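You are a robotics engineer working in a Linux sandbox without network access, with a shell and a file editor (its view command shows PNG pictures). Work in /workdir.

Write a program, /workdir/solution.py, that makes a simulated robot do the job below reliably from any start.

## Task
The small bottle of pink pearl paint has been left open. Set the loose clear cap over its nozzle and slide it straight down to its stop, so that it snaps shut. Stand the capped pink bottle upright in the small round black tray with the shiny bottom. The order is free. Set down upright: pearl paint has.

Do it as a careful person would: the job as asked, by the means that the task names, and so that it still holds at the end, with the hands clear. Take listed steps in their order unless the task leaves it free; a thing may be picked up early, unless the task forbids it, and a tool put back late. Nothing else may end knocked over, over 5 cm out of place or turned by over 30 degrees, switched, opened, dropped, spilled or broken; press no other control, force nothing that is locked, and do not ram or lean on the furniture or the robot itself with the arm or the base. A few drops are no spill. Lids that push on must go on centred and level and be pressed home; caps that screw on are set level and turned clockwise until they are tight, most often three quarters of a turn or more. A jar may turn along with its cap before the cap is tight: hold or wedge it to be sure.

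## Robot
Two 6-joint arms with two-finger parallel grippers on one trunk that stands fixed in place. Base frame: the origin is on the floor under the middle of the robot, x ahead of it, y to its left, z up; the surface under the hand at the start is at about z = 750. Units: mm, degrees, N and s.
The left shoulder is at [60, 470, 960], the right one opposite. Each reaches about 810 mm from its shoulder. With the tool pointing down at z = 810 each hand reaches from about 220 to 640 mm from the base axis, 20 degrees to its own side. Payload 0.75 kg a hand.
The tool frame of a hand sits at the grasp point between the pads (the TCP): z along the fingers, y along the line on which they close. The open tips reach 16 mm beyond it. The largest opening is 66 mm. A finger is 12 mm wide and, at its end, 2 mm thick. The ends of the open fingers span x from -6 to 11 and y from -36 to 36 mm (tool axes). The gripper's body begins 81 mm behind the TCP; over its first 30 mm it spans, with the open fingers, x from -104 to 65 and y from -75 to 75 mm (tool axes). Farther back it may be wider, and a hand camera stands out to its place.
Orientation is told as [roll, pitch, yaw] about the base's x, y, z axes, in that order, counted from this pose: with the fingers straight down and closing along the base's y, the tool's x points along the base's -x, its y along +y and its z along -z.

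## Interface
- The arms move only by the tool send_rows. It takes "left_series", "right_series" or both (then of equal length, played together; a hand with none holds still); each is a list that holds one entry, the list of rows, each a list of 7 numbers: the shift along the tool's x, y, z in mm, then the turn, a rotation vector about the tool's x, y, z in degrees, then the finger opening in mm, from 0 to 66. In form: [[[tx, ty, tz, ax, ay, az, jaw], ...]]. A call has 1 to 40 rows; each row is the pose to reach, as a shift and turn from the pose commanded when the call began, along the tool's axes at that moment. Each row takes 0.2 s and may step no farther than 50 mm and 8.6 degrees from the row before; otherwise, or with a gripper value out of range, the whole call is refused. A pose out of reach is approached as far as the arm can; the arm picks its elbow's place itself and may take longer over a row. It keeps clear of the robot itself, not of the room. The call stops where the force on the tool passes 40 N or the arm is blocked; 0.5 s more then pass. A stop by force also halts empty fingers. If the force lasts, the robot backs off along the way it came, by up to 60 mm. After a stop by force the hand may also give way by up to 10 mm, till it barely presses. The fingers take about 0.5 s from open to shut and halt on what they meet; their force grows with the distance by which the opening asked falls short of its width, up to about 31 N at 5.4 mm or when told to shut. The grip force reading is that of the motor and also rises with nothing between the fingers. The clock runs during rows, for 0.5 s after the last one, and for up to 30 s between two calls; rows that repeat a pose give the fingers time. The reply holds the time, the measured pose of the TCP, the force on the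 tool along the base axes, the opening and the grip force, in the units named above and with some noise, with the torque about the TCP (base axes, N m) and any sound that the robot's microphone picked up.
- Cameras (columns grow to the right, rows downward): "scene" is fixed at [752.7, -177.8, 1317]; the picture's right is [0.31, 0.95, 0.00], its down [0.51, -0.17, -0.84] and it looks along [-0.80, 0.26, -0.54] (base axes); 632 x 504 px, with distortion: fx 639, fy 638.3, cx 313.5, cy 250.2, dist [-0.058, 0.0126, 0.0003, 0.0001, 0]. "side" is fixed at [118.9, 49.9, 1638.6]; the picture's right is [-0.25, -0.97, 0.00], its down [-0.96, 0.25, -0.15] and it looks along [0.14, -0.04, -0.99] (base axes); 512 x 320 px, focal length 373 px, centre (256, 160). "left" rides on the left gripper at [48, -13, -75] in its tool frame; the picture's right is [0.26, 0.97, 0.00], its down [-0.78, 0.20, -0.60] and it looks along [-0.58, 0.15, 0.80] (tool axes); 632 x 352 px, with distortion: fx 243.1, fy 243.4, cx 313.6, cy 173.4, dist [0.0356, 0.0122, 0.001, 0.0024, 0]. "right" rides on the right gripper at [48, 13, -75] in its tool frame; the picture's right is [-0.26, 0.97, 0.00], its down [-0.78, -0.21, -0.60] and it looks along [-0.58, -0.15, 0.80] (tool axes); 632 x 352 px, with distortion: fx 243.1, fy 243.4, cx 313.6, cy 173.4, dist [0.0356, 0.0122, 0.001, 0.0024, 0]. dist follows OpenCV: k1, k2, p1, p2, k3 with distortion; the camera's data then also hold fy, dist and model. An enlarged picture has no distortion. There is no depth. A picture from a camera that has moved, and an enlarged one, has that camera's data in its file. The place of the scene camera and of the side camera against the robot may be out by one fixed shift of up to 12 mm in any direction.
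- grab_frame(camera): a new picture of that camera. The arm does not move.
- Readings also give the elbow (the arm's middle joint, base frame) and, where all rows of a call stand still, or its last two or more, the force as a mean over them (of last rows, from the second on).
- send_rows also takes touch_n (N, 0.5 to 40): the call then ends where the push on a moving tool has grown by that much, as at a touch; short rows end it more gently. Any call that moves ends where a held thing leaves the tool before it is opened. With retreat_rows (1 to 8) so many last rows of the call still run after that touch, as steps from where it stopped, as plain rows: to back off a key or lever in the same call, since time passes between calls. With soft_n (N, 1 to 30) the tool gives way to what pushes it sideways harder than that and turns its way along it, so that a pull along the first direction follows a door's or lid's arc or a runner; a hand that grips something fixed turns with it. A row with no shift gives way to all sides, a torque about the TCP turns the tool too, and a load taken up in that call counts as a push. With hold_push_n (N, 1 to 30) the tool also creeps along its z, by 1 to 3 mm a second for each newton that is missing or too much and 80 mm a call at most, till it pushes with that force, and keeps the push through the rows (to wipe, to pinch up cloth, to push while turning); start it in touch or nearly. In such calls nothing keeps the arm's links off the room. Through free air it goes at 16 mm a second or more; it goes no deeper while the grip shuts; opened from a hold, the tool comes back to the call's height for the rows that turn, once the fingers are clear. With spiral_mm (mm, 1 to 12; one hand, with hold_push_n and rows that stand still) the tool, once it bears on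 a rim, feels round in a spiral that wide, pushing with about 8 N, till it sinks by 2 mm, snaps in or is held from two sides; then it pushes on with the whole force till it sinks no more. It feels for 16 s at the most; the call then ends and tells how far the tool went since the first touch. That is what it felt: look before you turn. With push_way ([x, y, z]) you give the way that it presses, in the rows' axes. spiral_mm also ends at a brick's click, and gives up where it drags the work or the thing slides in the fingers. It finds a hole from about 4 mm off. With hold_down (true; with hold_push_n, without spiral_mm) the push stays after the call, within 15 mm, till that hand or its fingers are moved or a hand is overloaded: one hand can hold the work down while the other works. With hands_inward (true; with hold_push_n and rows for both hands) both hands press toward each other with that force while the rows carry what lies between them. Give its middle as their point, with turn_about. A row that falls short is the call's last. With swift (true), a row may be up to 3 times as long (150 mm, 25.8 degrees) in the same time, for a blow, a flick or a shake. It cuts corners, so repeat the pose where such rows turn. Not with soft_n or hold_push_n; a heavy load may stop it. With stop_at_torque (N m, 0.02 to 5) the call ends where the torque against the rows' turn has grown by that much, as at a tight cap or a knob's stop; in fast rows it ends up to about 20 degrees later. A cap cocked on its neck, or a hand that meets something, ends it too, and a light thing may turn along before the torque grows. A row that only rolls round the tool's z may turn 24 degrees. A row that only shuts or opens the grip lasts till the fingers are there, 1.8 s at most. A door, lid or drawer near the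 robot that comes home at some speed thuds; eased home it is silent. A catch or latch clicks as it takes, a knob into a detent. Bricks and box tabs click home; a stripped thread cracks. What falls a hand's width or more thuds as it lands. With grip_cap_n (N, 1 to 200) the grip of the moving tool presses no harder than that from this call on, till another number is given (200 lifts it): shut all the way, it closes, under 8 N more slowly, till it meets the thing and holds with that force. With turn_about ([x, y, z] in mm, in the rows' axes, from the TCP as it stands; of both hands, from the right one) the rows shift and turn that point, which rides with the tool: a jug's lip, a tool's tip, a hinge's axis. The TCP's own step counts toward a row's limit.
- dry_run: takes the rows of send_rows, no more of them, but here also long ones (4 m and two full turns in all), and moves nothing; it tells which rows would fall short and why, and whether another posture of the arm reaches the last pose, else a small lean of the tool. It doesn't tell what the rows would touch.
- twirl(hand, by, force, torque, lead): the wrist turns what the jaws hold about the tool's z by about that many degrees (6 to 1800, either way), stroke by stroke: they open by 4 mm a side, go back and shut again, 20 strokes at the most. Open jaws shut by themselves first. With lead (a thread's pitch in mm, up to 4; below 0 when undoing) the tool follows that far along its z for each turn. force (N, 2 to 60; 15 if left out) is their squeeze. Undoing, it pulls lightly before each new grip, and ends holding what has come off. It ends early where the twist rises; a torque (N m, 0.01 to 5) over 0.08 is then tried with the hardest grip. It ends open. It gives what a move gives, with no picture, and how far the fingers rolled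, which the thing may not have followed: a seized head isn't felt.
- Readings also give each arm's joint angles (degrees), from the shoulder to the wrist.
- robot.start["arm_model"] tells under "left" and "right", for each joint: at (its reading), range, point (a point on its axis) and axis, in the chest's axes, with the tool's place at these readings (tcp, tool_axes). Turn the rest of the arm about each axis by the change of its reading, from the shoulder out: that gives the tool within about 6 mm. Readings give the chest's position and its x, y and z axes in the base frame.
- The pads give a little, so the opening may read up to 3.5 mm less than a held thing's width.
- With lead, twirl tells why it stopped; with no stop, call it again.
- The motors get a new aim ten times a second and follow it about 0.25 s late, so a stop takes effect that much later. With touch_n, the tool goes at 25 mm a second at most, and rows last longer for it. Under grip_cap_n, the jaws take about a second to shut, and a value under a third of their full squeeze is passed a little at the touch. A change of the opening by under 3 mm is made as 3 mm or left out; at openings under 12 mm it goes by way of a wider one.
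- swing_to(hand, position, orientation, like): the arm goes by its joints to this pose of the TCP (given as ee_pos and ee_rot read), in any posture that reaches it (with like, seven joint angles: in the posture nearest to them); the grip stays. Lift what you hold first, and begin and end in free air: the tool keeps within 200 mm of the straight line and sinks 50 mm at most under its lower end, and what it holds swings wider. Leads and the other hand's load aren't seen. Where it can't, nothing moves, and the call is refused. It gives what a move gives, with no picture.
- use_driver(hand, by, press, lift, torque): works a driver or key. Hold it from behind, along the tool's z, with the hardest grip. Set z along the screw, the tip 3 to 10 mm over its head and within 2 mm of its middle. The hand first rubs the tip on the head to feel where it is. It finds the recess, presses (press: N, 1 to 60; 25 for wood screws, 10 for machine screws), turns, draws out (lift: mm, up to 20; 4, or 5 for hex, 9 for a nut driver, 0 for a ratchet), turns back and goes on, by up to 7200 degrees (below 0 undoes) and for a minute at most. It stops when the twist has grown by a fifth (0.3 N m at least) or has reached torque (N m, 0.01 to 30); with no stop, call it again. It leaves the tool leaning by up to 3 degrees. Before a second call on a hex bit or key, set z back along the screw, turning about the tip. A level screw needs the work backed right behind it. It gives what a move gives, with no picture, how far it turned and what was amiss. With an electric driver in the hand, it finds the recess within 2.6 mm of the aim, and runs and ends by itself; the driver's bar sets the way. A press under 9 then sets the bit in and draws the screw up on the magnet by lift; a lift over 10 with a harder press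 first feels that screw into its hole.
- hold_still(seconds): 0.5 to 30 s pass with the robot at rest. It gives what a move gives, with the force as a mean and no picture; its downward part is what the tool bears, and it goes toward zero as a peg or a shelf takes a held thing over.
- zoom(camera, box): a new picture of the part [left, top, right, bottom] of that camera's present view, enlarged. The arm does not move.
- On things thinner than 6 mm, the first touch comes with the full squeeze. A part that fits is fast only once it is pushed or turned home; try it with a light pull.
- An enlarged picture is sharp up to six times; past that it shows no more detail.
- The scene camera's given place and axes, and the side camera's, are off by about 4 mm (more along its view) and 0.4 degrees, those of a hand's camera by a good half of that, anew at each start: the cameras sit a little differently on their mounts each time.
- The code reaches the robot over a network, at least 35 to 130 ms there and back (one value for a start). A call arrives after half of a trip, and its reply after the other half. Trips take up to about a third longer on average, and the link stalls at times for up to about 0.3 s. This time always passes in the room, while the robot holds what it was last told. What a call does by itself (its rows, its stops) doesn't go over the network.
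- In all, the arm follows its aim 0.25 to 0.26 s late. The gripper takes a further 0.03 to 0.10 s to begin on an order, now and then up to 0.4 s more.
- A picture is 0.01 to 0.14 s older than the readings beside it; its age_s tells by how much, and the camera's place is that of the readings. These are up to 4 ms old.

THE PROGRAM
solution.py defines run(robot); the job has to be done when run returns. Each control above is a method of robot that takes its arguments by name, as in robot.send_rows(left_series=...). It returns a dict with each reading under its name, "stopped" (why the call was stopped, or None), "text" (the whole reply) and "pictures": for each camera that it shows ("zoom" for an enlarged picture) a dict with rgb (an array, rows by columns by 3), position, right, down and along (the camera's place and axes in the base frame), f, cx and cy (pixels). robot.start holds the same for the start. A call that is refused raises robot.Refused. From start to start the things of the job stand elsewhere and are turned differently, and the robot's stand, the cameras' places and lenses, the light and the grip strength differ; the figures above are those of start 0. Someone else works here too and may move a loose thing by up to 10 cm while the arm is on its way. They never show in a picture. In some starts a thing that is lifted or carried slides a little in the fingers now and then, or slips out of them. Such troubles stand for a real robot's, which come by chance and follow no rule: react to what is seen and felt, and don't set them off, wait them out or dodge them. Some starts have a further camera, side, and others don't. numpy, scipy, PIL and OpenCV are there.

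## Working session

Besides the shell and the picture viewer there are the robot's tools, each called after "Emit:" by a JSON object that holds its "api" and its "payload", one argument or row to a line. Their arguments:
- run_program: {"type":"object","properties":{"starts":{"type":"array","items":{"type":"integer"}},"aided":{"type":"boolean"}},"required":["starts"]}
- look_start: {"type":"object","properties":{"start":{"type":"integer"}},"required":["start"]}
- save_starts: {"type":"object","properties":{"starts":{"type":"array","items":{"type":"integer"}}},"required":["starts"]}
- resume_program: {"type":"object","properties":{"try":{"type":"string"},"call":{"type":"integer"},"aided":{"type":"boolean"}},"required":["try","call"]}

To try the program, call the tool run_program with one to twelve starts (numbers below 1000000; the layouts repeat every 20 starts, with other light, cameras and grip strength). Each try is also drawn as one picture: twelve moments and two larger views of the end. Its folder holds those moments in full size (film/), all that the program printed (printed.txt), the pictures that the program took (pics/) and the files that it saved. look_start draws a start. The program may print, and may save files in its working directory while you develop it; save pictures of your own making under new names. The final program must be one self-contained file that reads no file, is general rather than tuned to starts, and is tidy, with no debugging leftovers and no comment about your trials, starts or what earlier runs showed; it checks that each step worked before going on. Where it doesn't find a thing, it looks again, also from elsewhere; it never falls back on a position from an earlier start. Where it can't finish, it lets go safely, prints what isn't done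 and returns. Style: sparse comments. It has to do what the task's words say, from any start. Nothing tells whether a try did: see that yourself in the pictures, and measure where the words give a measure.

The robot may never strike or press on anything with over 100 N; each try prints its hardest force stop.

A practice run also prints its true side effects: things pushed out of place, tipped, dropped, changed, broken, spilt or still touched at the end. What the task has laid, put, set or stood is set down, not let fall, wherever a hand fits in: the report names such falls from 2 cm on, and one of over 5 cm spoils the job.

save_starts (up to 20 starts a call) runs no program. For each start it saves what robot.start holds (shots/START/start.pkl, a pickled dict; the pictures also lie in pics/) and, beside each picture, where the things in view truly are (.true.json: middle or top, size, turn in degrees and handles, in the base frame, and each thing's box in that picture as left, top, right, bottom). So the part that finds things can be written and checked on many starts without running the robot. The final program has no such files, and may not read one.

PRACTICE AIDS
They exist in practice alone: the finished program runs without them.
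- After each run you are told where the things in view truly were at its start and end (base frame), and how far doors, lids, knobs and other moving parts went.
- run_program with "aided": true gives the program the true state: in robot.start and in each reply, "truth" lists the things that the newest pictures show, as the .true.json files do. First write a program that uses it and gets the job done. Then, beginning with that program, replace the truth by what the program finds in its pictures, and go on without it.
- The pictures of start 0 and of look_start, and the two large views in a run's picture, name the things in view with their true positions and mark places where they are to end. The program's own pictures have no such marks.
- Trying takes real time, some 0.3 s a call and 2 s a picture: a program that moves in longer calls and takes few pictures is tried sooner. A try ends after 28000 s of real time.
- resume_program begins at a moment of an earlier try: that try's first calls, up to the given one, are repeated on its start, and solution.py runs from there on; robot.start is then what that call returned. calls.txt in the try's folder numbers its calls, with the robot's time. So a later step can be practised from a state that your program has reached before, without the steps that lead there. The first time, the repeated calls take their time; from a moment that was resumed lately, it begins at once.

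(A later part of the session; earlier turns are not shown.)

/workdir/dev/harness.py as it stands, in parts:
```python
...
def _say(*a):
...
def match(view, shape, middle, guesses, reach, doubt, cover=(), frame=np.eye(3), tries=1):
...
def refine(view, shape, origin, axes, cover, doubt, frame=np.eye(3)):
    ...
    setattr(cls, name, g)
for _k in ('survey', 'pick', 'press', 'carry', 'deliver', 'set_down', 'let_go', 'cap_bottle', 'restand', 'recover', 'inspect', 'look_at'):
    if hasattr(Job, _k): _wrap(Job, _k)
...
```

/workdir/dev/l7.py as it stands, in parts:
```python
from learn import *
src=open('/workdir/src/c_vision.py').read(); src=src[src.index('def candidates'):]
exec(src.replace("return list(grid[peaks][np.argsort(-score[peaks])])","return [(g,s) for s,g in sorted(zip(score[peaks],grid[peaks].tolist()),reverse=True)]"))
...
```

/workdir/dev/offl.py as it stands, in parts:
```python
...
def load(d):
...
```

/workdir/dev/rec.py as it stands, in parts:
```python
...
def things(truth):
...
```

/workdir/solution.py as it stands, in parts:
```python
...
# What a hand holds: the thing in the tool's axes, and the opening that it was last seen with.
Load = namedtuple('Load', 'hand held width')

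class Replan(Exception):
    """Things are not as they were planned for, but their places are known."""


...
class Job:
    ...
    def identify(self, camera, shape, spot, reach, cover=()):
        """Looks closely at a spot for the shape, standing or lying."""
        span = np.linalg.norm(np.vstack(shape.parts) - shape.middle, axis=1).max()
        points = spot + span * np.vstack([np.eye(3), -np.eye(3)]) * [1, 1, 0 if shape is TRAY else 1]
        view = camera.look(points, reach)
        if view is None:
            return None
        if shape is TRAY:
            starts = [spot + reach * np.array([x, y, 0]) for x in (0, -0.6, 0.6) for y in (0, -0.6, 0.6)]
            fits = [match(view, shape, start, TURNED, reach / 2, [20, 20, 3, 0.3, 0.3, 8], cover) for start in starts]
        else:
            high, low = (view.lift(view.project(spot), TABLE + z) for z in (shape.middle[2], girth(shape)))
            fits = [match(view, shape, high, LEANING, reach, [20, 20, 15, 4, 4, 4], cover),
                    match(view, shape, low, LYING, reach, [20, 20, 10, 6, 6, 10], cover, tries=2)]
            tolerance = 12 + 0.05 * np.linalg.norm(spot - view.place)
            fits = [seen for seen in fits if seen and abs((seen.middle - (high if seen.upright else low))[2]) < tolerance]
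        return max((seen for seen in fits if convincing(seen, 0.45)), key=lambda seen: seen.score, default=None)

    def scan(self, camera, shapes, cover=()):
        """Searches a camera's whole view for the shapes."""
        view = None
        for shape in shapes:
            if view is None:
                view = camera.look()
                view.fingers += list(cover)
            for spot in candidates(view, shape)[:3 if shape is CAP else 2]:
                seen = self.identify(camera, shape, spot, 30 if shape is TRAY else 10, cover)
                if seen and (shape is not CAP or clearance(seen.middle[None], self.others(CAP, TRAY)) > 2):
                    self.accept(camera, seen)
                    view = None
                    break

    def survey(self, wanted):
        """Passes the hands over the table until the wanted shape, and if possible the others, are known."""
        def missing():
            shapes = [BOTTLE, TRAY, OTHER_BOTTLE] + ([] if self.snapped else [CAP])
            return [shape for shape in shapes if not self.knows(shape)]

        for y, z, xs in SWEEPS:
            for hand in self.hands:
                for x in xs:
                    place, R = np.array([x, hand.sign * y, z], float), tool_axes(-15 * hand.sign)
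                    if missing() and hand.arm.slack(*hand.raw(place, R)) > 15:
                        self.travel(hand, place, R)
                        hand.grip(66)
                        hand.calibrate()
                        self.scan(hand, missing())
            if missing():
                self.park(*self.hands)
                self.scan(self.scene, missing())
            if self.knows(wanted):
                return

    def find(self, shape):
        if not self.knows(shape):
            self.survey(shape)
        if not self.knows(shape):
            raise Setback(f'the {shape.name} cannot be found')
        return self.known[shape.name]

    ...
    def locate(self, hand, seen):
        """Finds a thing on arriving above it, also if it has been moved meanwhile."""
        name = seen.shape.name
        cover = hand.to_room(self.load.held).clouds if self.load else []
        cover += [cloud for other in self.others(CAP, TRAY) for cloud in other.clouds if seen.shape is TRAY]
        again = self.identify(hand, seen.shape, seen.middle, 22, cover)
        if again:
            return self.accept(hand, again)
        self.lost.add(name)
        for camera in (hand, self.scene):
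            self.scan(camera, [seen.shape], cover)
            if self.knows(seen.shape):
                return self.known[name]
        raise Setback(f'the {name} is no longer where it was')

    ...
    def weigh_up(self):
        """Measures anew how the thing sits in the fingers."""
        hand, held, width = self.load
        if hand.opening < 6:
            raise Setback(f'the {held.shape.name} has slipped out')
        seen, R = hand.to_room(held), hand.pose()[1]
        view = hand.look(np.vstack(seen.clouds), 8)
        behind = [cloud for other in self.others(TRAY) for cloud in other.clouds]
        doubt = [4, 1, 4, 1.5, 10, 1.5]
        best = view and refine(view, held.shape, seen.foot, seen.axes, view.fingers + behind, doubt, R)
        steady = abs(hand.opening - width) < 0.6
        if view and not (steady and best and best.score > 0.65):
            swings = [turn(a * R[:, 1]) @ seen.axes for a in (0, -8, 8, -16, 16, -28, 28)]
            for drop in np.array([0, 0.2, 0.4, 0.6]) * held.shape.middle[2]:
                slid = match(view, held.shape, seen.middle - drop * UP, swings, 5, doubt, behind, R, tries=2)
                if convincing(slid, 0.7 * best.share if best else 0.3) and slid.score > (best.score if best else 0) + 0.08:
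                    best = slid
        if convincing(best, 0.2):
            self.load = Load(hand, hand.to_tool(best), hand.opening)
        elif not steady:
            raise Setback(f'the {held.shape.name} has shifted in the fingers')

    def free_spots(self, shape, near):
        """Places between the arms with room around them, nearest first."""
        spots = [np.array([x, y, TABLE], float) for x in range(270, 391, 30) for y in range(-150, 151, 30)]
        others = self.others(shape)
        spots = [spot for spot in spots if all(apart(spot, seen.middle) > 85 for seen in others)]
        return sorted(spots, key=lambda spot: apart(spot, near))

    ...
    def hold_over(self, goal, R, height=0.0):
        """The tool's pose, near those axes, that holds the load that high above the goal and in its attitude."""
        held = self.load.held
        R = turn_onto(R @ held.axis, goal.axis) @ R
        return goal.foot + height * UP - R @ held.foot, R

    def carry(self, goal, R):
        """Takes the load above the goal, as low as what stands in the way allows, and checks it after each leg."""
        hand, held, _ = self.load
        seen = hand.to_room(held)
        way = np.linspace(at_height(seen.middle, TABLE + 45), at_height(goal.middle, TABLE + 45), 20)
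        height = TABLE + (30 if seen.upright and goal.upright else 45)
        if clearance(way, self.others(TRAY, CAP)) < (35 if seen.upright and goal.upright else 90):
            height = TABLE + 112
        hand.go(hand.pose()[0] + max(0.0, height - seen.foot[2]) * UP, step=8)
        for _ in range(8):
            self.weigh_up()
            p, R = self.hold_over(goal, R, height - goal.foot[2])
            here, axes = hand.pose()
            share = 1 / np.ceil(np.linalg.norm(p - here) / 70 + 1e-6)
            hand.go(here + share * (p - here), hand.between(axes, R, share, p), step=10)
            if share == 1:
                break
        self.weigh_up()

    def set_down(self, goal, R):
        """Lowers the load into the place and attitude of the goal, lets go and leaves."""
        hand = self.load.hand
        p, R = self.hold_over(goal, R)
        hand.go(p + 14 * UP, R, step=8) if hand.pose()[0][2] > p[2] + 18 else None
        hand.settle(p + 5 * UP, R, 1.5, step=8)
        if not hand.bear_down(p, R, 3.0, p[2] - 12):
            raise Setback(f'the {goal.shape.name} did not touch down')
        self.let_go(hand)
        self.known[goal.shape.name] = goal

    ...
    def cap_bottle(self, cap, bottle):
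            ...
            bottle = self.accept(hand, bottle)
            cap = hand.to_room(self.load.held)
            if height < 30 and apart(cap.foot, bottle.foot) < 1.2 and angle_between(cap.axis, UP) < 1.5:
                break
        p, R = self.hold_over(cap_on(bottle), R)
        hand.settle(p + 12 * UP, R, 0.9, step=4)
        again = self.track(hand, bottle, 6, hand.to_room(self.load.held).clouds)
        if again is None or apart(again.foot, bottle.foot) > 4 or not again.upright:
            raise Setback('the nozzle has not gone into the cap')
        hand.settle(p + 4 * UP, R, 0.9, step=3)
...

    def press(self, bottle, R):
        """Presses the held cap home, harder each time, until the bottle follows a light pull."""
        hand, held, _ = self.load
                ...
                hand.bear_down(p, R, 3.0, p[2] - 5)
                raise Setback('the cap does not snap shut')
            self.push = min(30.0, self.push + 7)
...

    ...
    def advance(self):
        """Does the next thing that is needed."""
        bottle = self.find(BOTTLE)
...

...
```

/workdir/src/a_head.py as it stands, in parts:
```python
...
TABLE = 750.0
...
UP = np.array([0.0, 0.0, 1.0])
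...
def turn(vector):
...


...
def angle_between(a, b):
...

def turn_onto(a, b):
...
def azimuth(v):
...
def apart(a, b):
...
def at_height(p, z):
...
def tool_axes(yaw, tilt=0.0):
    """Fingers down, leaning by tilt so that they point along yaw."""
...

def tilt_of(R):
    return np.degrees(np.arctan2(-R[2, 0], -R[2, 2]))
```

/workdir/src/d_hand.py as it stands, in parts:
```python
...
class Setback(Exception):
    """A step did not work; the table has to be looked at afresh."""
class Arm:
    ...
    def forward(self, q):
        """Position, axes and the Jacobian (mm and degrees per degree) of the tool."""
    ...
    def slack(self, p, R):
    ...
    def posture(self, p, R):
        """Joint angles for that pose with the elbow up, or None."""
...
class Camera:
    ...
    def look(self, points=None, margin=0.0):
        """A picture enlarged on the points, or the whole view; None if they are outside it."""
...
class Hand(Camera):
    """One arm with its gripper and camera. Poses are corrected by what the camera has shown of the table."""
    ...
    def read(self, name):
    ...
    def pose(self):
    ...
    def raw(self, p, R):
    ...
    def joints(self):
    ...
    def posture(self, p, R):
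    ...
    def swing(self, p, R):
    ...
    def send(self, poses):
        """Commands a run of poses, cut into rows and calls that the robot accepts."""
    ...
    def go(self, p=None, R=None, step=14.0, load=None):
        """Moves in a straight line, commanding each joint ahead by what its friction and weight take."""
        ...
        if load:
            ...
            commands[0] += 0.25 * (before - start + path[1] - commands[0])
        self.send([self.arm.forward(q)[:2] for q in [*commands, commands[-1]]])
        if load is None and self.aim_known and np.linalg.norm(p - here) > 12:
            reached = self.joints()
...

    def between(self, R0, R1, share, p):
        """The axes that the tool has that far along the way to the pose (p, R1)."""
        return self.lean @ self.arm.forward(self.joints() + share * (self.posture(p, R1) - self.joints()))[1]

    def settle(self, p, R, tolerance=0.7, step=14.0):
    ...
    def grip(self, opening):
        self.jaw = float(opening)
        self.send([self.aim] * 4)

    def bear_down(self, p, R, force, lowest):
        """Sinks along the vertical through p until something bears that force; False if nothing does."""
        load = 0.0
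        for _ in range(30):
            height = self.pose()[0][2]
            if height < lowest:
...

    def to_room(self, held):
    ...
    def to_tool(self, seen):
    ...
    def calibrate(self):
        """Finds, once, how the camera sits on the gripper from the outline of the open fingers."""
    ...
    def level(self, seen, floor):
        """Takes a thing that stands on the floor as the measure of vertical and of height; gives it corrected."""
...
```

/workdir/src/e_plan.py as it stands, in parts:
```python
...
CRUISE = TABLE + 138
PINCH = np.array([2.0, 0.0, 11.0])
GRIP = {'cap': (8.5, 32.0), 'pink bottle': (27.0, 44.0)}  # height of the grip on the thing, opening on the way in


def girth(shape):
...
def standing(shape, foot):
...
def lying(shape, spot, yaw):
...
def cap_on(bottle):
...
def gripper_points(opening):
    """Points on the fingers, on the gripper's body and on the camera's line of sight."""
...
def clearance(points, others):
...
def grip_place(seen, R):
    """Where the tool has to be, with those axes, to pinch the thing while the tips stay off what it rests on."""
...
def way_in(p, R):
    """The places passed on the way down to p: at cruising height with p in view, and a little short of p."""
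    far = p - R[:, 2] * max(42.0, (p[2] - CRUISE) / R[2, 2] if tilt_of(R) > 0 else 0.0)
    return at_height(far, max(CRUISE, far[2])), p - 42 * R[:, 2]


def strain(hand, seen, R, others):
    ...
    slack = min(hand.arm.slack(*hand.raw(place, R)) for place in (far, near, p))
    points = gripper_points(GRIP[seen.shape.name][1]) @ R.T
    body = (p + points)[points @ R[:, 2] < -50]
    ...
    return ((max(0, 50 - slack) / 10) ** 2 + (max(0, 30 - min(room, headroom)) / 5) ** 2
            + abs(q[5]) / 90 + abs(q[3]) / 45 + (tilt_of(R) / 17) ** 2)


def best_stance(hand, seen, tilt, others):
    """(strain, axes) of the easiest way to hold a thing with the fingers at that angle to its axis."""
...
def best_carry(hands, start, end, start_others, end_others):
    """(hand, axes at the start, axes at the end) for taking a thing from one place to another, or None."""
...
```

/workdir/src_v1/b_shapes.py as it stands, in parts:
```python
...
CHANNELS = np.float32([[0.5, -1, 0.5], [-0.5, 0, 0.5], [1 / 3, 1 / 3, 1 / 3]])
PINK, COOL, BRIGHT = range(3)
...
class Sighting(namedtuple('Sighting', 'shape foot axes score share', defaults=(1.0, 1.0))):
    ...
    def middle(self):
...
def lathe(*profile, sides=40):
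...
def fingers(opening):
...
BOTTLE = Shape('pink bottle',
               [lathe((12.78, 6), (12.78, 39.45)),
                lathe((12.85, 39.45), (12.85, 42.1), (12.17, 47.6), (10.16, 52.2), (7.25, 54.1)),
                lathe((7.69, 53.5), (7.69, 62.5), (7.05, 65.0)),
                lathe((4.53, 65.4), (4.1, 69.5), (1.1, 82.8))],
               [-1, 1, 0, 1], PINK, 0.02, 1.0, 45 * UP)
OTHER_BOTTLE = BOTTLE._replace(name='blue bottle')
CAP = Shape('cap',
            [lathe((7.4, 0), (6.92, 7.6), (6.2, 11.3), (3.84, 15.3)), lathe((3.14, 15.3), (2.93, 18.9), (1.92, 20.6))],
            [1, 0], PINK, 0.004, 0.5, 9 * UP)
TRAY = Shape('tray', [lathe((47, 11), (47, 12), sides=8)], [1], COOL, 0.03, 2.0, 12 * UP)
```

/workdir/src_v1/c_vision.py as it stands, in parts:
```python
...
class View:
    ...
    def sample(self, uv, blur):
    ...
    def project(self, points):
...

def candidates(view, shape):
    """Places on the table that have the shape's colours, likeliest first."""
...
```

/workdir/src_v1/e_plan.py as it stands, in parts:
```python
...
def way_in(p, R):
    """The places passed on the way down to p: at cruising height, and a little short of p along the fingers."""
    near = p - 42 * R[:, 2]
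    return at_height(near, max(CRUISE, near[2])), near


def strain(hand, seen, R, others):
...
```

```bash
cd /workdir && cp -r src src_v2 && python3 - <<'EOF'
import re
def sub(path, old, new):
    s=open(path).read(); assert s.count(old)==1,(path,old,s.count(old)); open(path,'w').write(s.replace(old,new))
sub('src/a_head.py','''def tilt_of(R):
    return np.degrees(np.arctan2(-R[2, 0], -R[2, 2]))
''','''def tilt_of(up):
    """The lean of the fingers against an upward direction that is given in the tool's axes."""
    return np.degrees(np.arctan2(-up[0], -up[2]))
''')
sub('src/c_vision.py','''def candidates(view, shape):''','''def pinkness(view, seen, radius, height):
    """The colour of a ring on a round thing, where it faces the camera."""
    ring = seen.foot + lathe((radius, height)) @ seen.axes.T
    facing = (ring - ring.mean(0)) @ (view.place - ring.mean(0))
    uv = view.project(ring[facing > 0.6 * facing.max()])
    return np.median(np.log(view.sample(uv[None], 1.0)[0]) @ CHANNELS[PINK])


def candidates(view, shape):''')
sub('src/d_hand.py','''    def between(self, R0, R1, share, p):
        """The axes that the tool has that far along the way to the pose (p, R1)."""
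        return self.lean @ self.arm.forward(self.joints() + share * (self.posture(p, R1) - self.joints()))[1]
''','''    def part_way(self, p, R, share):
        """The pose that the tool has that far along the way to (p, R)."""
        here, q = self.pose()[0], self.joints()
        return here + share * (p - here), self.lean @ self.arm.forward(q + share * (self.posture(p, R) - q))[1]
''')
sub('src/d_hand.py','''        self.jaw = float(opening)
        self.send([self.aim] * 4)
''','''        if opening != self.jaw:
            self.jaw = float(opening)
            self.send([self.aim] * 4)
''')
sub('src/d_hand.py','for _ in range(30):\n            height','for _ in range(60):\n            height')
sub('src/d_hand.py','''        self.send([self.arm.forward(q)[:2] for q in [*commands, commands[-1]]])
''','''        self.send([self.arm.forward(q)[:2] for q in [*commands, commands[-1]]])
''')
sub('src/e_plan.py','''GRIP = {'cap': (8.5, 32.0), 'pink bottle': (27.0, 44.0)}  # height of the grip on the thing, opening on the way in
''','''
# How high on a thing it is pinched, and how wide the fingers stand on their way in.
Grip = namedtuple('Grip', 'height opening')
GRIP = {CAP.name: Grip(8.5, 32.0), BOTTLE.name: Grip(27.0, 44.0)}
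''')
sub('src/e_plan.py','''    far = p - R[:, 2] * max(42.0, (p[2] - CRUISE) / R[2, 2] if tilt_of(R) > 0 else 0.0)
    return at_height(far, max(CRUISE, far[2])), p - 42 * R[:, 2]
''','''    near = p - 42 * R[:, 2]
    climb = max(0.0, CRUISE - near[2])
    return near + climb * (R[:, 2] / R[2, 2] if tilt_of(R[2]) > 0 else UP), near
''')
sub('src/e_plan.py','GRIP[seen.shape.name][1]) @ R.T','GRIP[seen.shape.name].opening) @ R.T')
sub('src/e_plan.py','(tilt_of(R) / 17)','(tilt_of(R[2]) / 17)')
EOF
cat > src/f_job.py <<'EOF'

# ---------------------------------------------------------------- the job

TRAY_FLOOR = TABLE + 2
BETWEEN_ARMS = np.array([320.0, 0.0, TABLE])
LEANING = [turn([a, b, 0]) for a in (0, -4, 4) for b in (0, -4, 4)]
LYING = [turn(a * UP) @ turn([0, 90, 0]) for a in range(0, 360, 12)]
TURNED = [turn(a * UP) for a in range(0, 45, 9)]
SWEEPS = [(140, 1000, (255, 345, 435)), (40, 950, (225, 290, 360, 430)), (250, 970, (235, 310, 390, 470))]

# What a hand holds: the thing in the tool's axes, and the opening that it was last seen with.
Load = namedtuple('Load', 'hand held width')


class Replan(Exception):
    """Things are not as they were planned for, but their places are known."""


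def convincing(seen, share):
    return seen is not None and seen.share >= share and seen.score > (0.55 if seen.shape is CAP else 0.45)


class Job:
    def __init__(self, robot):
        self.hands = [Hand(robot, 'right'), Hand(robot, 'left')]
        self.scene = Camera(robot, 'scene')
        self.known, self.lost = {}, set()
        self.load = None
        self.cap_tried = self.snapped = self.done = False

    # ---- seeing

    def others(self, *shapes):
        return [seen for seen in self.known.values() if all(seen.shape is not shape for shape in shapes)]

    def knows(self, shape):
        return shape.name in self.known and shape.name not in self.lost

    def off_tray(self, seen):
        return apart(seen.foot, self.known[TRAY.name].foot) if TRAY.name in self.known else np.inf

    def accept(self, camera, seen):
        if isinstance(camera, Hand) and seen.upright and seen.shape.name in GRIP and seen.share > 0.75:
            seen = camera.level(seen, TRAY_FLOOR if self.off_tray(seen) < 35 else TABLE)
        self.known[seen.shape.name] = seen
        self.lost.discard(seen.shape.name)
        return seen

    def identify(self, camera, shape, spot, reach, cover=()):
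        """Looks closely at a spot for the shape, standing or lying."""
        span = np.linalg.norm(np.vstack(shape.parts) - shape.middle, axis=1).max()
        points = spot + span * np.vstack([np.eye(3), -np.eye(3)]) * [1, 1, 0 if shape is TRAY else 1]
        view = camera.look(points, reach)
        if view is None:
            return None
        if shape is TRAY:
            starts = [spot + reach * np.array([x, y, 0]) for x in (0, -0.6, 0.6) for y in (0, -0.6, 0.6)]
            fits = [match(view, shape, start, TURNED, reach / 2, [20, 20, 3, 0.3, 0.3, 8], cover) for start in starts]
        else:
            high, low = (view.lift(view.project(spot), TABLE + z) for z in (shape.middle[2], girth(shape)))
            fits = [match(view, shape, high, LEANING, reach, [20, 20, 15, 4, 4, 4], cover),
                    match(view, shape, low, LYING, reach, [20, 20, 10, 6, 6, 10], cover, tries=2)]
            tolerance = 12 + 0.05 * np.linalg.norm(spot - view.place)
            fits = [seen for seen in fits if seen and abs((seen.middle - (high if seen.upright else low))[2]) < tolerance]
        return max((seen for seen in fits if convincing(seen, 0.45)), key=lambda seen: seen.score, default=None)

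    def scan(self, camera, shapes, cover=()):
        """Searches a camera's whole view for the shapes."""
        view = None
        for shape in shapes:
            if view is None:
                view = camera.look()
                view.fingers += list(cover)
            for spot in candidates(view, shape)[:3 if shape is CAP else 2]:
                seen = self.identify(camera, shape, spot, 30 if shape is TRAY else 10, cover)
                if seen and (shape is not CAP or clearance(seen.middle[None], self.others(CAP, TRAY)) > 2):
                    self.accept(camera, seen)
                    view = None
                    break

    def survey(self, wanted):
        """Passes the hands over the table until the wanted shape, and if possible the others, are known."""
        def missing():
            shapes = [BOTTLE, TRAY, OTHER_BOTTLE] + ([] if self.snapped else [CAP])
            return [shape for shape in shapes if not self.knows(shape)]

        for y, z, xs in SWEEPS:
            for hand in self.hands:
                for x in xs:
                    place, R = np.array([x, hand.sign * y, z], float), tool_axes(-15 * hand.sign)
                    if missing() and hand.arm.slack(*hand.raw(place, R)) > 15:
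                        self.travel(hand, place, R)
                        hand.grip(66)
                        hand.calibrate()
                        self.scan(hand, missing())
            if missing():
                self.park(*self.hands)
                self.scan(self.scene, missing())
            if self.knows(wanted):
                return

    def find(self, shape):
        if not self.knows(shape):
            self.survey(shape)
        if not self.knows(shape):
            raise Setback(f'the {shape.name} cannot be found')
        return self.known[shape.name]

    def track(self, hand, seen, reach, cover=()):
        """Fits a thing again close to where it is expected."""
        view = hand.look(np.vstack(seen.clouds), reach)
        again = view and match(view, seen.shape, seen.middle, [seen.axes], reach, [10, 10, 8, 4, 4, 4], cover)
        if not convincing(again, 0.3):
            raise Setback(f'the {seen.shape.name} is lost from sight')
        return again

    def locate(self, hand, seen):
        """Finds a thing on arriving above it, also if it has been moved meanwhile."""
        name = seen.shape.name
        cover = hand.to_room(self.load.held).clouds if self.load else []
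        if seen.shape is TRAY:
            cover += [cloud for other in self.others(CAP, TRAY) for cloud in other.clouds]
        again = self.identify(hand, seen.shape, seen.middle, 22, cover)
        if again:
            return self.accept(hand, again)
        self.lost.add(name)
        for camera in (hand, self.scene):
            self.scan(camera, [seen.shape], cover)
            if self.knows(seen.shape):
                return self.known[name]
        raise Setback(f'the {name} is no longer where it was')

    def confirm(self, hand, seen):
        again = self.locate(hand, seen)
        if apart(again.middle, seen.middle) > 35 or angle_between(again.axis, seen.axis) > 20:
            raise Replan
        return again

    def wears_cap(self, hand, bottle):
        """Under the clear cap the nozzle looks much paler than the bottle's shoulder."""
        view = hand.look(np.vstack(bottle.clouds), 5)
        if view is None:
            raise Replan
        return pinkness(view, bottle, 12.6, 44) - pinkness(view, bottle, 3.0, 74) > 0.19

    def weigh_up(self):
        """Measures anew how the thing sits in the fingers."""
        hand, held, width = self.load
        if hand.opening < 6:
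            raise Setback(f'the {held.shape.name} has slipped out')
        seen, R = hand.to_room(held), hand.pose()[1]
        shape = held.shape._replace(parts=held.shape.parts[:3])  # without the nozzle, which the cap may veil
        view = hand.look(np.vstack(seen.clouds), 8)
        behind = [cloud for other in self.others(TRAY) for cloud in other.clouds]
        doubt = [4, 1, 4, 1.5, 10, 1.5]
        best = view and refine(view, shape, seen.foot, seen.axes, view.fingers + behind, doubt, R)
        steady = abs(hand.opening - width) < 0.6
        if view and not (steady and best and best.score > 0.77):
            swings = [turn(a * R[:, 1]) @ seen.axes for a in (0, -8, 8, -16, 16, -28, 28)]
            for drop in np.array([0, 0.2, 0.4, 0.6]) * shape.middle[2]:
                slid = match(view, shape, seen.middle - drop * UP, swings, 5, doubt, behind, R, tries=2)
                if convincing(slid, 0.7 * best.share if best else 0.3) and slid.score > (best.score if best else 0) + 0.05:
                    best = slid
        best = best and best._replace(shape=held.shape)
        if convincing(best, 0.2):
            self.load = Load(hand, hand.to_tool(best), hand.opening)
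        elif not steady:
            raise Setback(f'the {held.shape.name} has shifted in the fingers')

    # ---- moving

    def free_spots(self, shape, near):
        """Places between the arms with room around them, nearest first."""
        spots = [np.array([x, y, TABLE], float) for x in range(270, 391, 30) for y in range(-150, 151, 30)]
        spots = [spot for spot in spots if all(apart(spot, seen.middle) > 85 for seen in self.others(shape))]
        return sorted(spots, key=lambda spot: apart(spot, near))

    def lift(self, hand, height=CRUISE):
        p = hand.pose()[0]
        if p[2] < height - 6:
            hand.go(at_height(p, height))

    def park(self, *hands):
        for hand in hands:
            home = np.array([300.0, 380.0 * hand.sign, 1000.0])
            if not hand.aim_known or np.linalg.norm(hand.pose()[0] - home) > 40:
                self.lift(hand, 930)
                hand.swing(home, tool_axes(-15 * hand.sign))

    def travel(self, hand, p, R):
        self.park(*(other for other in self.hands if other is not hand or not hand.aim_known))
        self.lift(hand)
        hand.go(p, R)

    def approach(self, hand, seen, p, R):
        """Brings the hand above the pose (p, R) and finds the thing again from there."""
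        self.travel(hand, way_in(p, R)[0], R)
        hand.calibrate()
        self.scan(hand, [shape for shape in (BOTTLE, OTHER_BOTTLE) if shape is not seen.shape])
        return self.confirm(hand, seen)

    def pick(self, hand, seen, R, part=lambda seen: seen):
        """Grips a thing, or that part of it, with the thing kept in view on the way down."""
        def follow(again):
            nonlocal seen, R
            if not seen.upright:
                R = turn((azimuth(again.axis) - azimuth(seen.axis)) * UP) @ R
            seen = again
            return grip_place(part(seen), R)

        shape = part(seen).shape
        opening = GRIP[shape.name].opening
        p = follow(self.approach(hand, seen, grip_place(part(seen), R), R))
        if clearance(p + gripper_points(opening) @ R.T, self.others(CAP, seen.shape)) < 1:
            raise Replan
        hand.grip(opening)
        for place, tolerance in zip(way_in(p, R), (6.0, 2.5)):
            hand.settle(place, R, tolerance, step=10)
        p = follow(self.accept(hand, self.track(hand, seen, 10)))
        for _ in range(4):
            hand.settle(p, R, 0.9, step=10)
            p = follow(self.track(hand, seen, 6))
            if np.linalg.norm(p - hand.pose()[0]) < 1.8:
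                break
        hand.grip(0)
        if hand.opening < 2 * girth(shape) - 7.5:
            raise Setback(f'the fingers missed the {shape.name}')
        self.load = Load(hand, hand.to_tool(part(seen)), hand.opening)
        self.known.pop(shape.name, None)
        return seen

    def stance_at(self, goal, others):
        """The easiest axes for holding the load in the place and attitude of the goal; None if there are none."""
        effort, R = best_stance(self.load.hand, goal, tilt_of(self.load.held.axis), others)
        return R if effort < np.inf else None

    def new_stance(self, goal, others):
        R = self.stance_at(goal, others)
        if R is None:
            raise Setback(f'the {self.load.hand.name} hand cannot get to the new place')
        return R

    def hold_over(self, goal, R, height=0.0):
        """The tool's pose, near those axes, that holds the load that high above the goal and in its attitude."""
        held = self.load.held
        R = turn_onto(R @ held.axis, goal.axis) @ R
        return goal.foot + height * UP - R @ held.foot, R

    def carry(self, goal, R):
        """Takes the load above the goal, as low as what stands in the way allows, and checks it after each leg."""
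        hand, held, _ = self.load
        seen = hand.to_room(held)
        height, room = (TABLE + 30, 35) if seen.upright and goal.upright else (TABLE + 45, 90)
        way = np.linspace(at_height(seen.middle, TABLE + 45), at_height(goal.middle, TABLE + 45), 20)
        if clearance(way, self.others(TRAY, CAP)) < room:
            height = TABLE + 112
        hand.go(hand.pose()[0] + max(0.0, height - seen.foot[2]) * UP, step=8)
        for _ in range(8):
            self.weigh_up()
            p, R = self.hold_over(goal, R, height - goal.foot[2])
            legs = 1 + np.linalg.norm(p - hand.pose()[0]) // 70
            hand.go(*hand.part_way(p, R, 1 / legs), step=10)
            if legs == 1:
                break
        self.weigh_up()

    def set_down(self, goal, R, gap=5.0):
        """Lowers the load into the place and attitude of the goal, feeling for the last gap, lets go and leaves."""
        hand = self.load.hand
        p, R = self.hold_over(goal, R)
        hand.go(p + (gap + 9) * UP, R, step=8)
        hand.settle(p + gap * UP, R, 1.5, step=8)
        if not hand.bear_down(p, R, 3.0, p[2] - 12):
            raise Setback(f'the {goal.shape.name} did not touch down')
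        self.known[goal.shape.name] = goal
        self.let_go(hand)

    def let_go(self, hand):
        self.load = None
        hand.go(load=0)
        hand.grip(np.clip(hand.opening + 20, 30, 66))
        p, R = hand.pose()
        hand.go(way_in(p, R)[1], R, step=8)
        self.lift(hand)

    # ---- the steps

    def restand(self, seen):
        """Stands a thing between the arms, or lays it so that it can be stood up next; False if no hand can."""
        shape, others = seen.shape, self.others(seen.shape)
        spots = self.free_spots(shape, BETWEEN_ARMS if seen.upright else seen.middle)[:8]
        goals = [standing(shape, spot) for spot in spots]
        if not seen.upright:
            goals += [lying(shape, spot, yaw) for spot in spots for yaw in (60, -60)]
        for goal in goals:
            plan = best_carry(self.hands, seen, goal, others, others)
            upright = standing(shape, at_height(goal.middle, TABLE))
            if plan and (goal.upright or best_carry(self.hands, goal, upright, others, others)):
                break
        else:
            return False
        hand, R0, R = plan
        self.pick(hand, seen, R0)
        if shape is CAP and goal.upright:
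            axis = R @ self.load.held.axis
            goal = goal._replace(foot=goal.foot + girth(CAP) * np.hypot(*axis[:2]) * UP, axes=turn_onto(UP, axis))
        self.carry(goal, R)
        self.set_down(goal, R)
        self.locate(hand, goal)
        return True

    def rearrange(self, *things):
        """Moves the first of these things that a hand can get at to a better place."""
        if not any(self.restand(seen) for seen in things):
            self.lost.add(things[0].shape.name)
            raise Setback(f'no hand can get at the {things[0].shape.name}')

    def seat_stance(self, bottle):
        """A plan for holding the cap on that bottle, or None."""
        others = self.others(CAP, BOTTLE)
        return best_carry(self.hands, cap_on(bottle), cap_on(bottle), others, others)

    def cap_bottle(self, cap, bottle):
        plan = cap.upright and best_carry(self.hands, cap, cap_on(bottle), self.others(CAP), self.others(CAP, BOTTLE))
        if not plan:
            return self.rearrange(cap, bottle) if self.seat_stance(bottle) else self.rearrange(bottle)
        hand, R0, R = plan
        self.pick(hand, cap, R0)
        self.cap_tried = True
        self.lift(hand)
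        for _ in range(4):
            p, R = self.hold_over(cap_on(standing(BOTTLE, bottle.foot)), R, 46)
            hand.go(p - 20 * at_height(R[:, 2], 0), R)
            before, bottle = bottle, self.locate(hand, bottle)
            if not bottle.upright:
                raise Setback('the pink bottle has fallen')
            if apart(bottle.foot, before.foot) < 8:
                break
            R = self.new_stance(cap_on(standing(BOTTLE, bottle.foot)), self.others(CAP, BOTTLE))
        self.weigh_up()
        for height in (32, 24, 24, 24, 24):
            hand.settle(*self.hold_over(cap_on(bottle), R, height), 0.8 if height < 30 else 4.0, step=8)
            if abs(hand.opening - self.load.width) > 0.6:
                self.weigh_up()
            bottle = self.accept(hand, self.track(hand, bottle, 8, hand.to_room(self.load.held).clouds))
            cap = hand.to_room(self.load.held)
            if height < 30 and apart(cap.foot, bottle.foot) < 1.2 and angle_between(cap.axis, UP) < 1.5:
                break
        p, R = self.hold_over(cap_on(bottle), R)
        hand.settle(p + 12 * UP, R, 0.9, step=4)
        again = self.track(hand, bottle, 6, hand.to_room(self.load.held).clouds)
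        if apart(again.foot, bottle.foot) > 4 or not again.upright:
            raise Setback('the nozzle has not gone into the cap')
        hand.settle(p + 4 * UP, R, 0.9, step=3)
        self.press(bottle, R)

    def press(self, bottle, R):
        """Presses the held cap home, harder each time, until the bottle follows a light pull."""
        hand, held, _ = self.load
        p, R = self.hold_over(cap_on(bottle), R)
        self.load = None
        for push in (16.0, 23.0, 30.0):
            hand.bear_down(p, R, push, p[2] - 5)
            hand.go(load=0)
            seated = hand.pose()[0]
            for _ in range(3):
                if hand.pose()[0][2] < seated[2] + 5.5:
                    hand.go(seated + 8 * UP, R, step=3, load=0)
            try:
                raised = self.track(hand, bottle, 10, hand.to_room(held).clouds)
            finally:
                hand.bear_down(seated, R, 3.0, seated[2] - 5)
            self.snapped = raised.foot[2] > bottle.foot[2] + 3.5
            if self.snapped:
                return self.let_go(hand)
        raise Setback('the cap does not snap shut')

    def look_at(self, bottle):
        """Brings a hand above the standing bottle, ready to take its cap."""
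        plan = self.seat_stance(bottle)
        if plan is None:
            self.rearrange(bottle)
            raise Replan
        hand, R, _ = plan
        return hand, R, self.approach(hand, bottle, grip_place(cap_on(bottle), R), R)

    def deliver(self, bottle, tray):
        goal = standing(BOTTLE, at_height(tray.foot, TRAY_FLOOR))
        others = self.others(BOTTLE)
        plan = best_carry(self.hands, bottle, goal, others, others)
        if plan is None:
            return self.rearrange(bottle)
        hand, R0, R = plan
        self.pick(hand, bottle, R0)
        for _ in range(4):
            self.carry(goal, R)
            tray = self.locate(hand, tray)
            before, goal = goal, standing(BOTTLE, at_height(tray.foot, TRAY_FLOOR))
            if apart(goal.foot, before.foot) < 8:
                break
            R = self.new_stance(goal, self.others(BOTTLE))
        self.set_down(goal, R)
        self.inspect(hand, self.confirm(hand, goal))

    def inspect(self, hand, bottle):
        self.snapped = self.wears_cap(hand, bottle)
        self.confirm(hand, self.known[TRAY.name])
        self.done = self.snapped and bottle.upright and self.off_tray(bottle) < 18

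    def advance(self):
        """Does the next thing that is needed."""
        bottle = self.find(BOTTLE)
        if not bottle.upright:
            return self.rearrange(bottle)
        if self.snapped:
            tray = self.find(TRAY)
            if self.off_tray(bottle) >= 18:
                return self.deliver(bottle, tray)
            hand, _, bottle = self.look_at(bottle)
            return self.inspect(hand, bottle)
        if self.cap_tried and not self.knows(CAP):
            hand, R, bottle = self.look_at(bottle)
            if self.wears_cap(hand, bottle):
                return self.press(self.pick(hand, bottle, R, cap_on), R)
        self.cap_bottle(self.find(CAP), self.find(BOTTLE))

    def put_back(self):
        """Sets the load down at the nearest free place."""
        hand, held, _ = self.load
        self.load = Load(hand, held, hand.opening)
        if not hand.aim_known:
            p, R = hand.pose()
            hand.swing(p + 25 * UP, R)
        seen = hand.to_room(held)
        for spot in self.free_spots(held.shape, seen.middle):
            goal = standing(held.shape, spot) if seen.axis[2] > 0.7 else lying(held.shape, spot, azimuth(seen.axis))
            R = self.stance_at(goal, self.others(held.shape))
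            if R is not None:
                self.carry(goal, R)
                return self.set_down(goal, R, gap=12.0)

    def free_hands(self):
        """Lowers what may still be held until it rests, opens the fingers and lifts the hands clear."""
        for hand in self.hands:
            if self.load and self.load.hand is hand and hand.opening > 6:
                hand.bear_down(*hand.pose(), 3.0, TABLE + 18)
            if hand.jaw == 0 or hand.pose()[0][2] < CRUISE - 15:
                self.let_go(hand)

    def recover(self):
        if self.load and self.load.hand.opening > 6:
            self.put_back()
        self.free_hands()

    def left_undone(self):
        bottle = self.known.get(BOTTLE.name)
        steps = {'the cap is not snapped onto the pink bottle': self.snapped,
                 'the pink bottle is not standing in the tray': bottle and bottle.upright and self.off_tray(bottle) < 18}
        return [text for text, holds in steps.items() if not holds] or ['the result could not be checked']


def run(robot):
    job = Job(robot)
    step, setbacks = job.advance, 0
    for _ in range(40):
        try:
            step()
            step = job.advance
        except Replan:
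            step = job.advance
        except (Setback, robot.Refused) as trouble:
            print(f'Setback: {trouble}.')
            step, setbacks = job.recover, setbacks + 1
        if job.done or setbacks > 8:
            break
    for step in (job.free_hands, lambda: job.park(*job.hands)):
        try:
            step()
        except (Setback, robot.Refused) as trouble:
            print(f'Setback: {trouble}.')
    print('The pink bottle stands capped in the tray.' if job.done else f'Not done: {"; ".join(job.left_undone())}.')
EOF
sed -i "s/'restand', 'recover', 'inspect', 'look_at'/'restand', 'recover', 'inspect', 'look_at', 'put_back', 'free_hands', 'rearrange'/" dev/harness.py
cat >> dev/harness.py <<'EOF'
_pink = pinkness
def pinkness(view, seen, radius, height):
    v = _pink(view, seen, radius, height); _say('  pinkness', height, '%.2f' % v); return v
EOF
./build.sh; cat dev/feas.py
```

```text
1292 solution.py
import pickle,time,sys
for f in ('a_head','b_shapes','c_vision','d_hand','e_plan'): exec(open(f'/workdir/src/{f}.py').read())
class Rb: start=pickle.load(open('/workdir/shots/0/start.pkl','rb'))
hands=[Hand(Rb,'right'),Hand(Rb,'left')]
t=time.time()
for shape in (BOTTLE,CAP):
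  for x,y in ((225,0),(330,-150),(330,0),(400,50),(480,0),(480,-150),(560,-30),(600,150)):
    row=''
    for az in range(0,360,30):
        s=lying(shape,np.array([x,y,TABLE]),az); spot=np.array([330.,np.clip(y,-100,100),TABLE])
        pl=best_carry(hands,s,standing(shape,spot),[],[])
        if pl: row+=' %s%+3d/%+3d'%(pl[0].name[0],tilt_of(pl[1]),tilt_of(pl[2])); continue
        for yaw in (60,-60,90,-90):
            pl=best_carry(hands,s,lying(shape,spot,yaw),[],[])
            if pl: break
        row+=' %s(%+3d%+3d)'%(pl[0].name[0],tilt_of(pl[1]),yaw) if pl else '    --   '
    print(shape.name[:4],x,y,row,'%.1f'%((time.time()-t)/12)); t=time.time()
```

Emit:
{"api": "run_program", "payload": {
  "starts": [80,81,82,83],
  "aided": true
}}

```text
start 80: the program ran to its end; ended at 220 s after 181 calls; force stops 0; side effects: none; picture: runs/021_start80/film.png
truly, at the start (base frame, mm): pearl paint bottle middle [239.0, -11.0, 791.0], turned -10.0 degrees; paint tray top [258.0, 97.0, 752.0], turned -97.0 degrees; pearl paint cap middle [360.0, 300.0, 826.0], turned -90.0 degrees; pearl paint bottle middle [360.0, 300.0, 791.0], turned -90.0 degrees; paper pad middle [464.0, 346.0, 752.0], turned -109.0 degrees; pearl paint cap middle [320.0, -70.0, 760.0], turned -90.0 degrees; left trim rosette middle [561.0, 149.0, 760.0]; paint tray middle [258.0, 97.0, 756.0], turned -97.0 degrees; card kit pack middle [512.0, 371.0, 756.0], turned -109.0 degrees; middle trim rosette middle [571.0, 113.0, 761.0]; chipboard tag middle [610.0, 277.0, 756.0], turned -90.0 degrees; blush rosette middle [622.0, 340.0, 786.0]; chiffon rosette middle [417.0, -170.0, 755.0]; right trim rosette middle [583.0, 76.0, 762.0]; cream rosette middle [586.0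, 373.0, 767.0]; chipboard ring middle [625.0, 263.0, 756.0], turned -90.0 degrees
truly, at the end (base frame, mm): pearl paint bottle middle [260.0, 96.0, 793.0], turned 117.0 degrees; paint tray top [258.0, 97.0, 752.0], turned -97.0 degrees; pearl paint cap middle [360.0, 300.0, 826.0], turned -90.0 degrees; pearl paint bottle middle [360.0, 300.0, 791.0], turned -90.0 degrees; paper pad middle [464.0, 346.0, 752.0], turned -109.0 degrees; chiffon ribbon middle [412.0, -498.0, 750.0], its own corners [[384.0, -386.0, 750.0], [384.0, -608.0, 751.0], [434.0, -610.0, 750.0], [434.0, -388.0, 750.0]], 100% lying open; chiffon rosette middle [408.0, -231.0, 755.0]; card kit pack middle [512.0, 371.0, 756.0], turned -109.0 degrees; punch lever middle [518.0, 525.0, 806.0], turned to -0.0 degrees (shut 0.0, open 20.0); old card front middle [505.0, -315.0, 750.0], turned -94.0 degrees; punch ram middle [515.0, 525.0, 786.0], slid to -0.0 (shut 0.0, open 16.0); pearl paint cap middle [260.0, 96.0, 827.0], turned 138.0 degrees; chiffon rosette middle [417.0, -170.0, 755.0]; circle punch middle [485.0, 505.0, 775.0], turned -90.0 degrees; crumpled paper scrap middle [469.0, -600.0, 761.0]; cream rosette middle [586.0, 373.0, 767.0]
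truly, parts that move: punch lever turns from 0 (shut) to 20 (open) degrees: -0 at the start, -0 to -0 on the way, -0 at the end; punch ram slides from 0 (shut) to 16 (open) mm: -0 at the start, -0 to -0 on the way, -0 at the end; front flap turns from 0 (shut) to 175 (open) degrees: -0 at the start, -0 to -0 on the way, -0 at the end
Setback: the tray is no longer where it was.
The pink bottle stands capped in the tray.

start 81: the program ran to its end; ended at 221 s after 178 calls; force stops 0; side effects: none; picture: runs/021_start81/film.png
truly, at the start (base frame, mm): pearl paint bottle middle [315.0, 58.0, 791.0], turned -3.0 degrees; paint tray top [411.0, 186.0, 752.0], turned -91.0 degrees; pearl paint cap middle [460.0, 300.0, 826.0], turned -90.0 degrees; pearl paint bottle middle [460.0, 300.0, 791.0], turned -90.0 degrees; pearl paint cap middle [420.0, -70.0, 760.0], turned -90.0 degrees; paint tray middle [411.0, 186.0, 756.0], turned -91.0 degrees; paper pad middle [564.0, 346.0, 752.0], turned -109.0 degrees; card kit pack middle [612.0, 371.0, 756.0], turned -109.0 degrees; chiffon rosette middle [517.0, -170.0, 755.0]; chiffon rosette middle [508.0, -231.0, 755.0]; cream rosette middle [686.0, 373.0, 767.0]; punch lever middle [618.0, 525.0, 806.0], turned to -0.0 degrees (shut 0.0, open 20.0); blush rosette middle [722.0, 340.0, 786.0]; left trim rosette middle [661.0, 149.0, 760.0]; punch ram middle [615.0, 525.0, 786.0], slid to -0.0 (shut 0.0, open 16.0); powder jar lid middle [728.0, 330.0, 776.0], turned -90.0 degrees
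truly, at the end (base frame, mm): pearl paint bottle middle [411.0, 185.0, 793.0], turned 16.0 degrees; paint tray top [411.0, 186.0, 752.0], turned -90.0 degrees; pearl paint cap middle [460.0, 300.0, 826.0], turned -90.0 degrees; pearl paint bottle middle [460.0, 300.0, 791.0], turned -90.0 degrees; pearl paint cap middle [411.0, 185.0, 827.0], turned -53.0 degrees; paint tray middle [411.0, 186.0, 756.0], turned -90.0 degrees; chiffon ribbon middle [512.0, -498.0, 750.0], its own corners [[484.0, -386.0, 750.0], [484.0, -608.0, 751.0], [534.0, -610.0, 750.0], [534.0, -388.0, 750.0]], 100% lying open; chiffon rosette middle [508.0, -231.0, 755.0]; paper pad middle [564.0, 346.0, 752.0], turned -109.0 degrees; chiffon rosette middle [517.0, -170.0, 755.0]; card kit pack middle [612.0, 371.0, 756.0], turned -109.0 degrees; punch lever middle [618.0, 525.0, 806.0], turned to -0.0 degrees (shut 0.0, open 20.0); old card front middle [605.0, -315.0, 750.0], turned -94.0 degrees; punch ram middle [615.0, 525.0, 786.0], slid to -0.0 (shut 0.0, open 16.0); circle punch middle [585.0, 505.0, 775.0], turned -90.0 degrees; card strip middle [555.0, 615.0, 750.0], turned -86.0 degrees
truly, parts that move: punch lever turns from 0 (shut) to 20 (open) degrees: -0 at the start, -0 to -0 on the way, -0 at the end; punch ram slides from 0 (shut) to 16 (open) mm: -0 at the start, -0 to -0 on the way, -0 at the end; front flap turns from 0 (shut) to 175 (open) degrees: -0 at the start, -0 to -0 on the way, -0 at the end
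Setback: the tray is no longer where it was.
The pink bottle stands capped in the tray.

start 82: the program ran to its end; ended at 162 s after 128 calls; force stops 0; side effects: none; picture: runs/021_start82/film.png
truly, at the start (base frame, mm): pearl paint bottle middle [305.0, -38.0, 791.0], turned -53.0 degrees; paint tray top [286.0, 198.0, 752.0], turned 91.0 degrees; pearl paint cap middle [360.0, 250.0, 826.0], turned -90.0 degrees; pearl paint cap middle [320.0, -120.0, 760.0], turned -90.0 degrees; paint tray middle [286.0, 198.0, 756.0], turned 91.0 degrees; pearl paint bottle middle [360.0, 250.0, 791.0], turned -90.0 degrees; chiffon rosette middle [417.0, -220.0, 755.0]; chiffon rosette middle [408.0, -281.0, 755.0]; left trim rosette middle [561.0, 99.0, 760.0]; paper pad middle [464.0, 296.0, 752.0], turned -109.0 degrees; middle trim rosette middle [571.0, 63.0, 761.0]; sunflower card middle [558.0, -49.0, 751.0], turned -92.0 degrees; sealed kraft envelope middle [559.0, -61.0, 750.0], turned -92.0 degrees; right trim rosette middle [583.0, 26.0, 762.0]; card kit pack middle [512.0, 321.0, 756.0], turned -109.0 degrees
truly, at the end (base frame, mm): pearl paint bottle middle [288.0, 198.0, 793.0], turned -40.0 degrees; paint tray top [286.0, 198.0, 752.0], turned 91.0 degrees; pearl paint cap middle [360.0, 250.0, 826.0], turned -90.0 degrees; pearl paint cap middle [288.0, 198.0, 827.0], turned -68.0 degrees; pearl paint bottle middle [360.0, 250.0, 791.0], turned -90.0 degrees; chiffon rosette middle [408.0, -281.0, 755.0]; punch lever middle [518.0, 475.0, 806.0], turned to -0.0 degrees (shut 0.0, open 20.0); paper pad middle [464.0, 296.0, 752.0], turned -109.0 degrees; paint tray middle [286.0, 198.0, 756.0], turned 91.0 degrees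; chiffon rosette middle [417.0, -220.0, 755.0]; chiffon ribbon middle [412.0, -548.0, 750.0], its own corners [[384.0, -436.0, 750.0], [384.0, -658.0, 751.0], [434.0, -660.0, 750.0], [434.0, -438.0, 750.0]], 100% lying open; old card front middle [505.0, -365.0, 750.0], turned -94.0 degrees; card kit pack middle [512.0, 321.0, 756.0], turned -109.0 degrees; circle punch middle [485.0, 455.0, 775.0], turned -90.0 degrees; card strip middle [455.0, 565.0, 750.0], turned -86.0 degrees; cream rosette middle [586.0, 323.0, 767.0]
truly, parts that move: punch lever turns from 0 (shut) to 20 (open) degrees: -0 at the start, -0 to -0 on the way, -0 at the end; punch ram slides from 0 (shut) to 16 (open) mm: -0 at the start, -0 to -0 on the way, -0 at the end; front flap turns from 0 (shut) to 175 (open) degrees: -0 at the start, -0 to -0 on the way, -0 at the end
The pink bottle stands capped in the tray.

start 83: the program ran to its end; ended at 147 s after 113 calls; force stops 0; side effects: none; picture: runs/021_start83/film.png
truly, at the start (base frame, mm): pearl paint bottle middle [385.0, -145.0, 791.0], turned -87.0 degrees; paint tray top [415.0, -29.0, 752.0], turned 179.0 degrees; paint tray middle [415.0, -29.0, 756.0], turned 179.0 degrees; pearl paint cap middle [420.0, -120.0, 760.0], turned -90.0 degrees; pearl paint bottle middle [460.0, 250.0, 791.0], turned -90.0 degrees; chiffon rosette middle [516.0, -220.0, 755.0]; chiffon rosette middle [508.0, -281.0, 755.0]
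truly, at the end (base frame, mm): pearl paint bottle middle [415.0, -27.0, 793.0], turned -83.0 degrees; paint tray top [415.0, -29.0, 752.0], turned 179.0 degrees; pearl paint bottle middle [460.0, 250.0, 791.0], turned -90.0 degrees; chiffon rosette middle [508.0, -281.0, 755.0]; chiffon rosette middle [516.0, -220.0, 755.0]; chiffon ribbon middle [512.0, -548.0, 750.0], its own corners [[484.0, -436.0, 750.0], [484.0, -658.0, 751.0], [534.0, -661.0, 750.0], [534.0, -438.0, 750.0]], 100% lying open; paper pad middle [564.0, 296.0, 752.0], turned -110.0 degrees; punch lever middle [618.0, 475.0, 806.0], turned to -0.0 degrees (shut 0.0, open 20.0); punch ram middle [615.0, 475.0, 786.0], slid to -0.0 (shut 0.0, open 16.0); old card front middle [605.0, -365.0, 750.0], turned -94.0 degrees; circle punch middle [585.0, 455.0, 775.0], turned -90.0 degrees; card strip middle [555.0, 565.0, 750.0], turned -86.0 degrees; card kit pack middle [612.0, 321.0, 756.0], turned -110.0 degrees; pearl paint cap middle [415.0, -27.0, 827.0], turned 110.0 degrees; paint tray middle [415.0, -29.0, 756.0], turned 179.0 degrees; crumpled paper scrap middle [569.0, -650.0, 761.0]
truly, parts that move: punch lever turns from 0 (shut) to 20 (open) degrees: -0 at the start, -0 to -0 on the way, -0 at the end; punch ram slides from 0 (shut) to 16 (open) mm: -0 at the start, -0 to -0 on the way, -0 at the end; front flap turns from 0 (shut) to 175 (open) degrees: -0 at the start, -0 to -0 on the way, -0 at the end
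The pink bottle stands capped in the tray.
```

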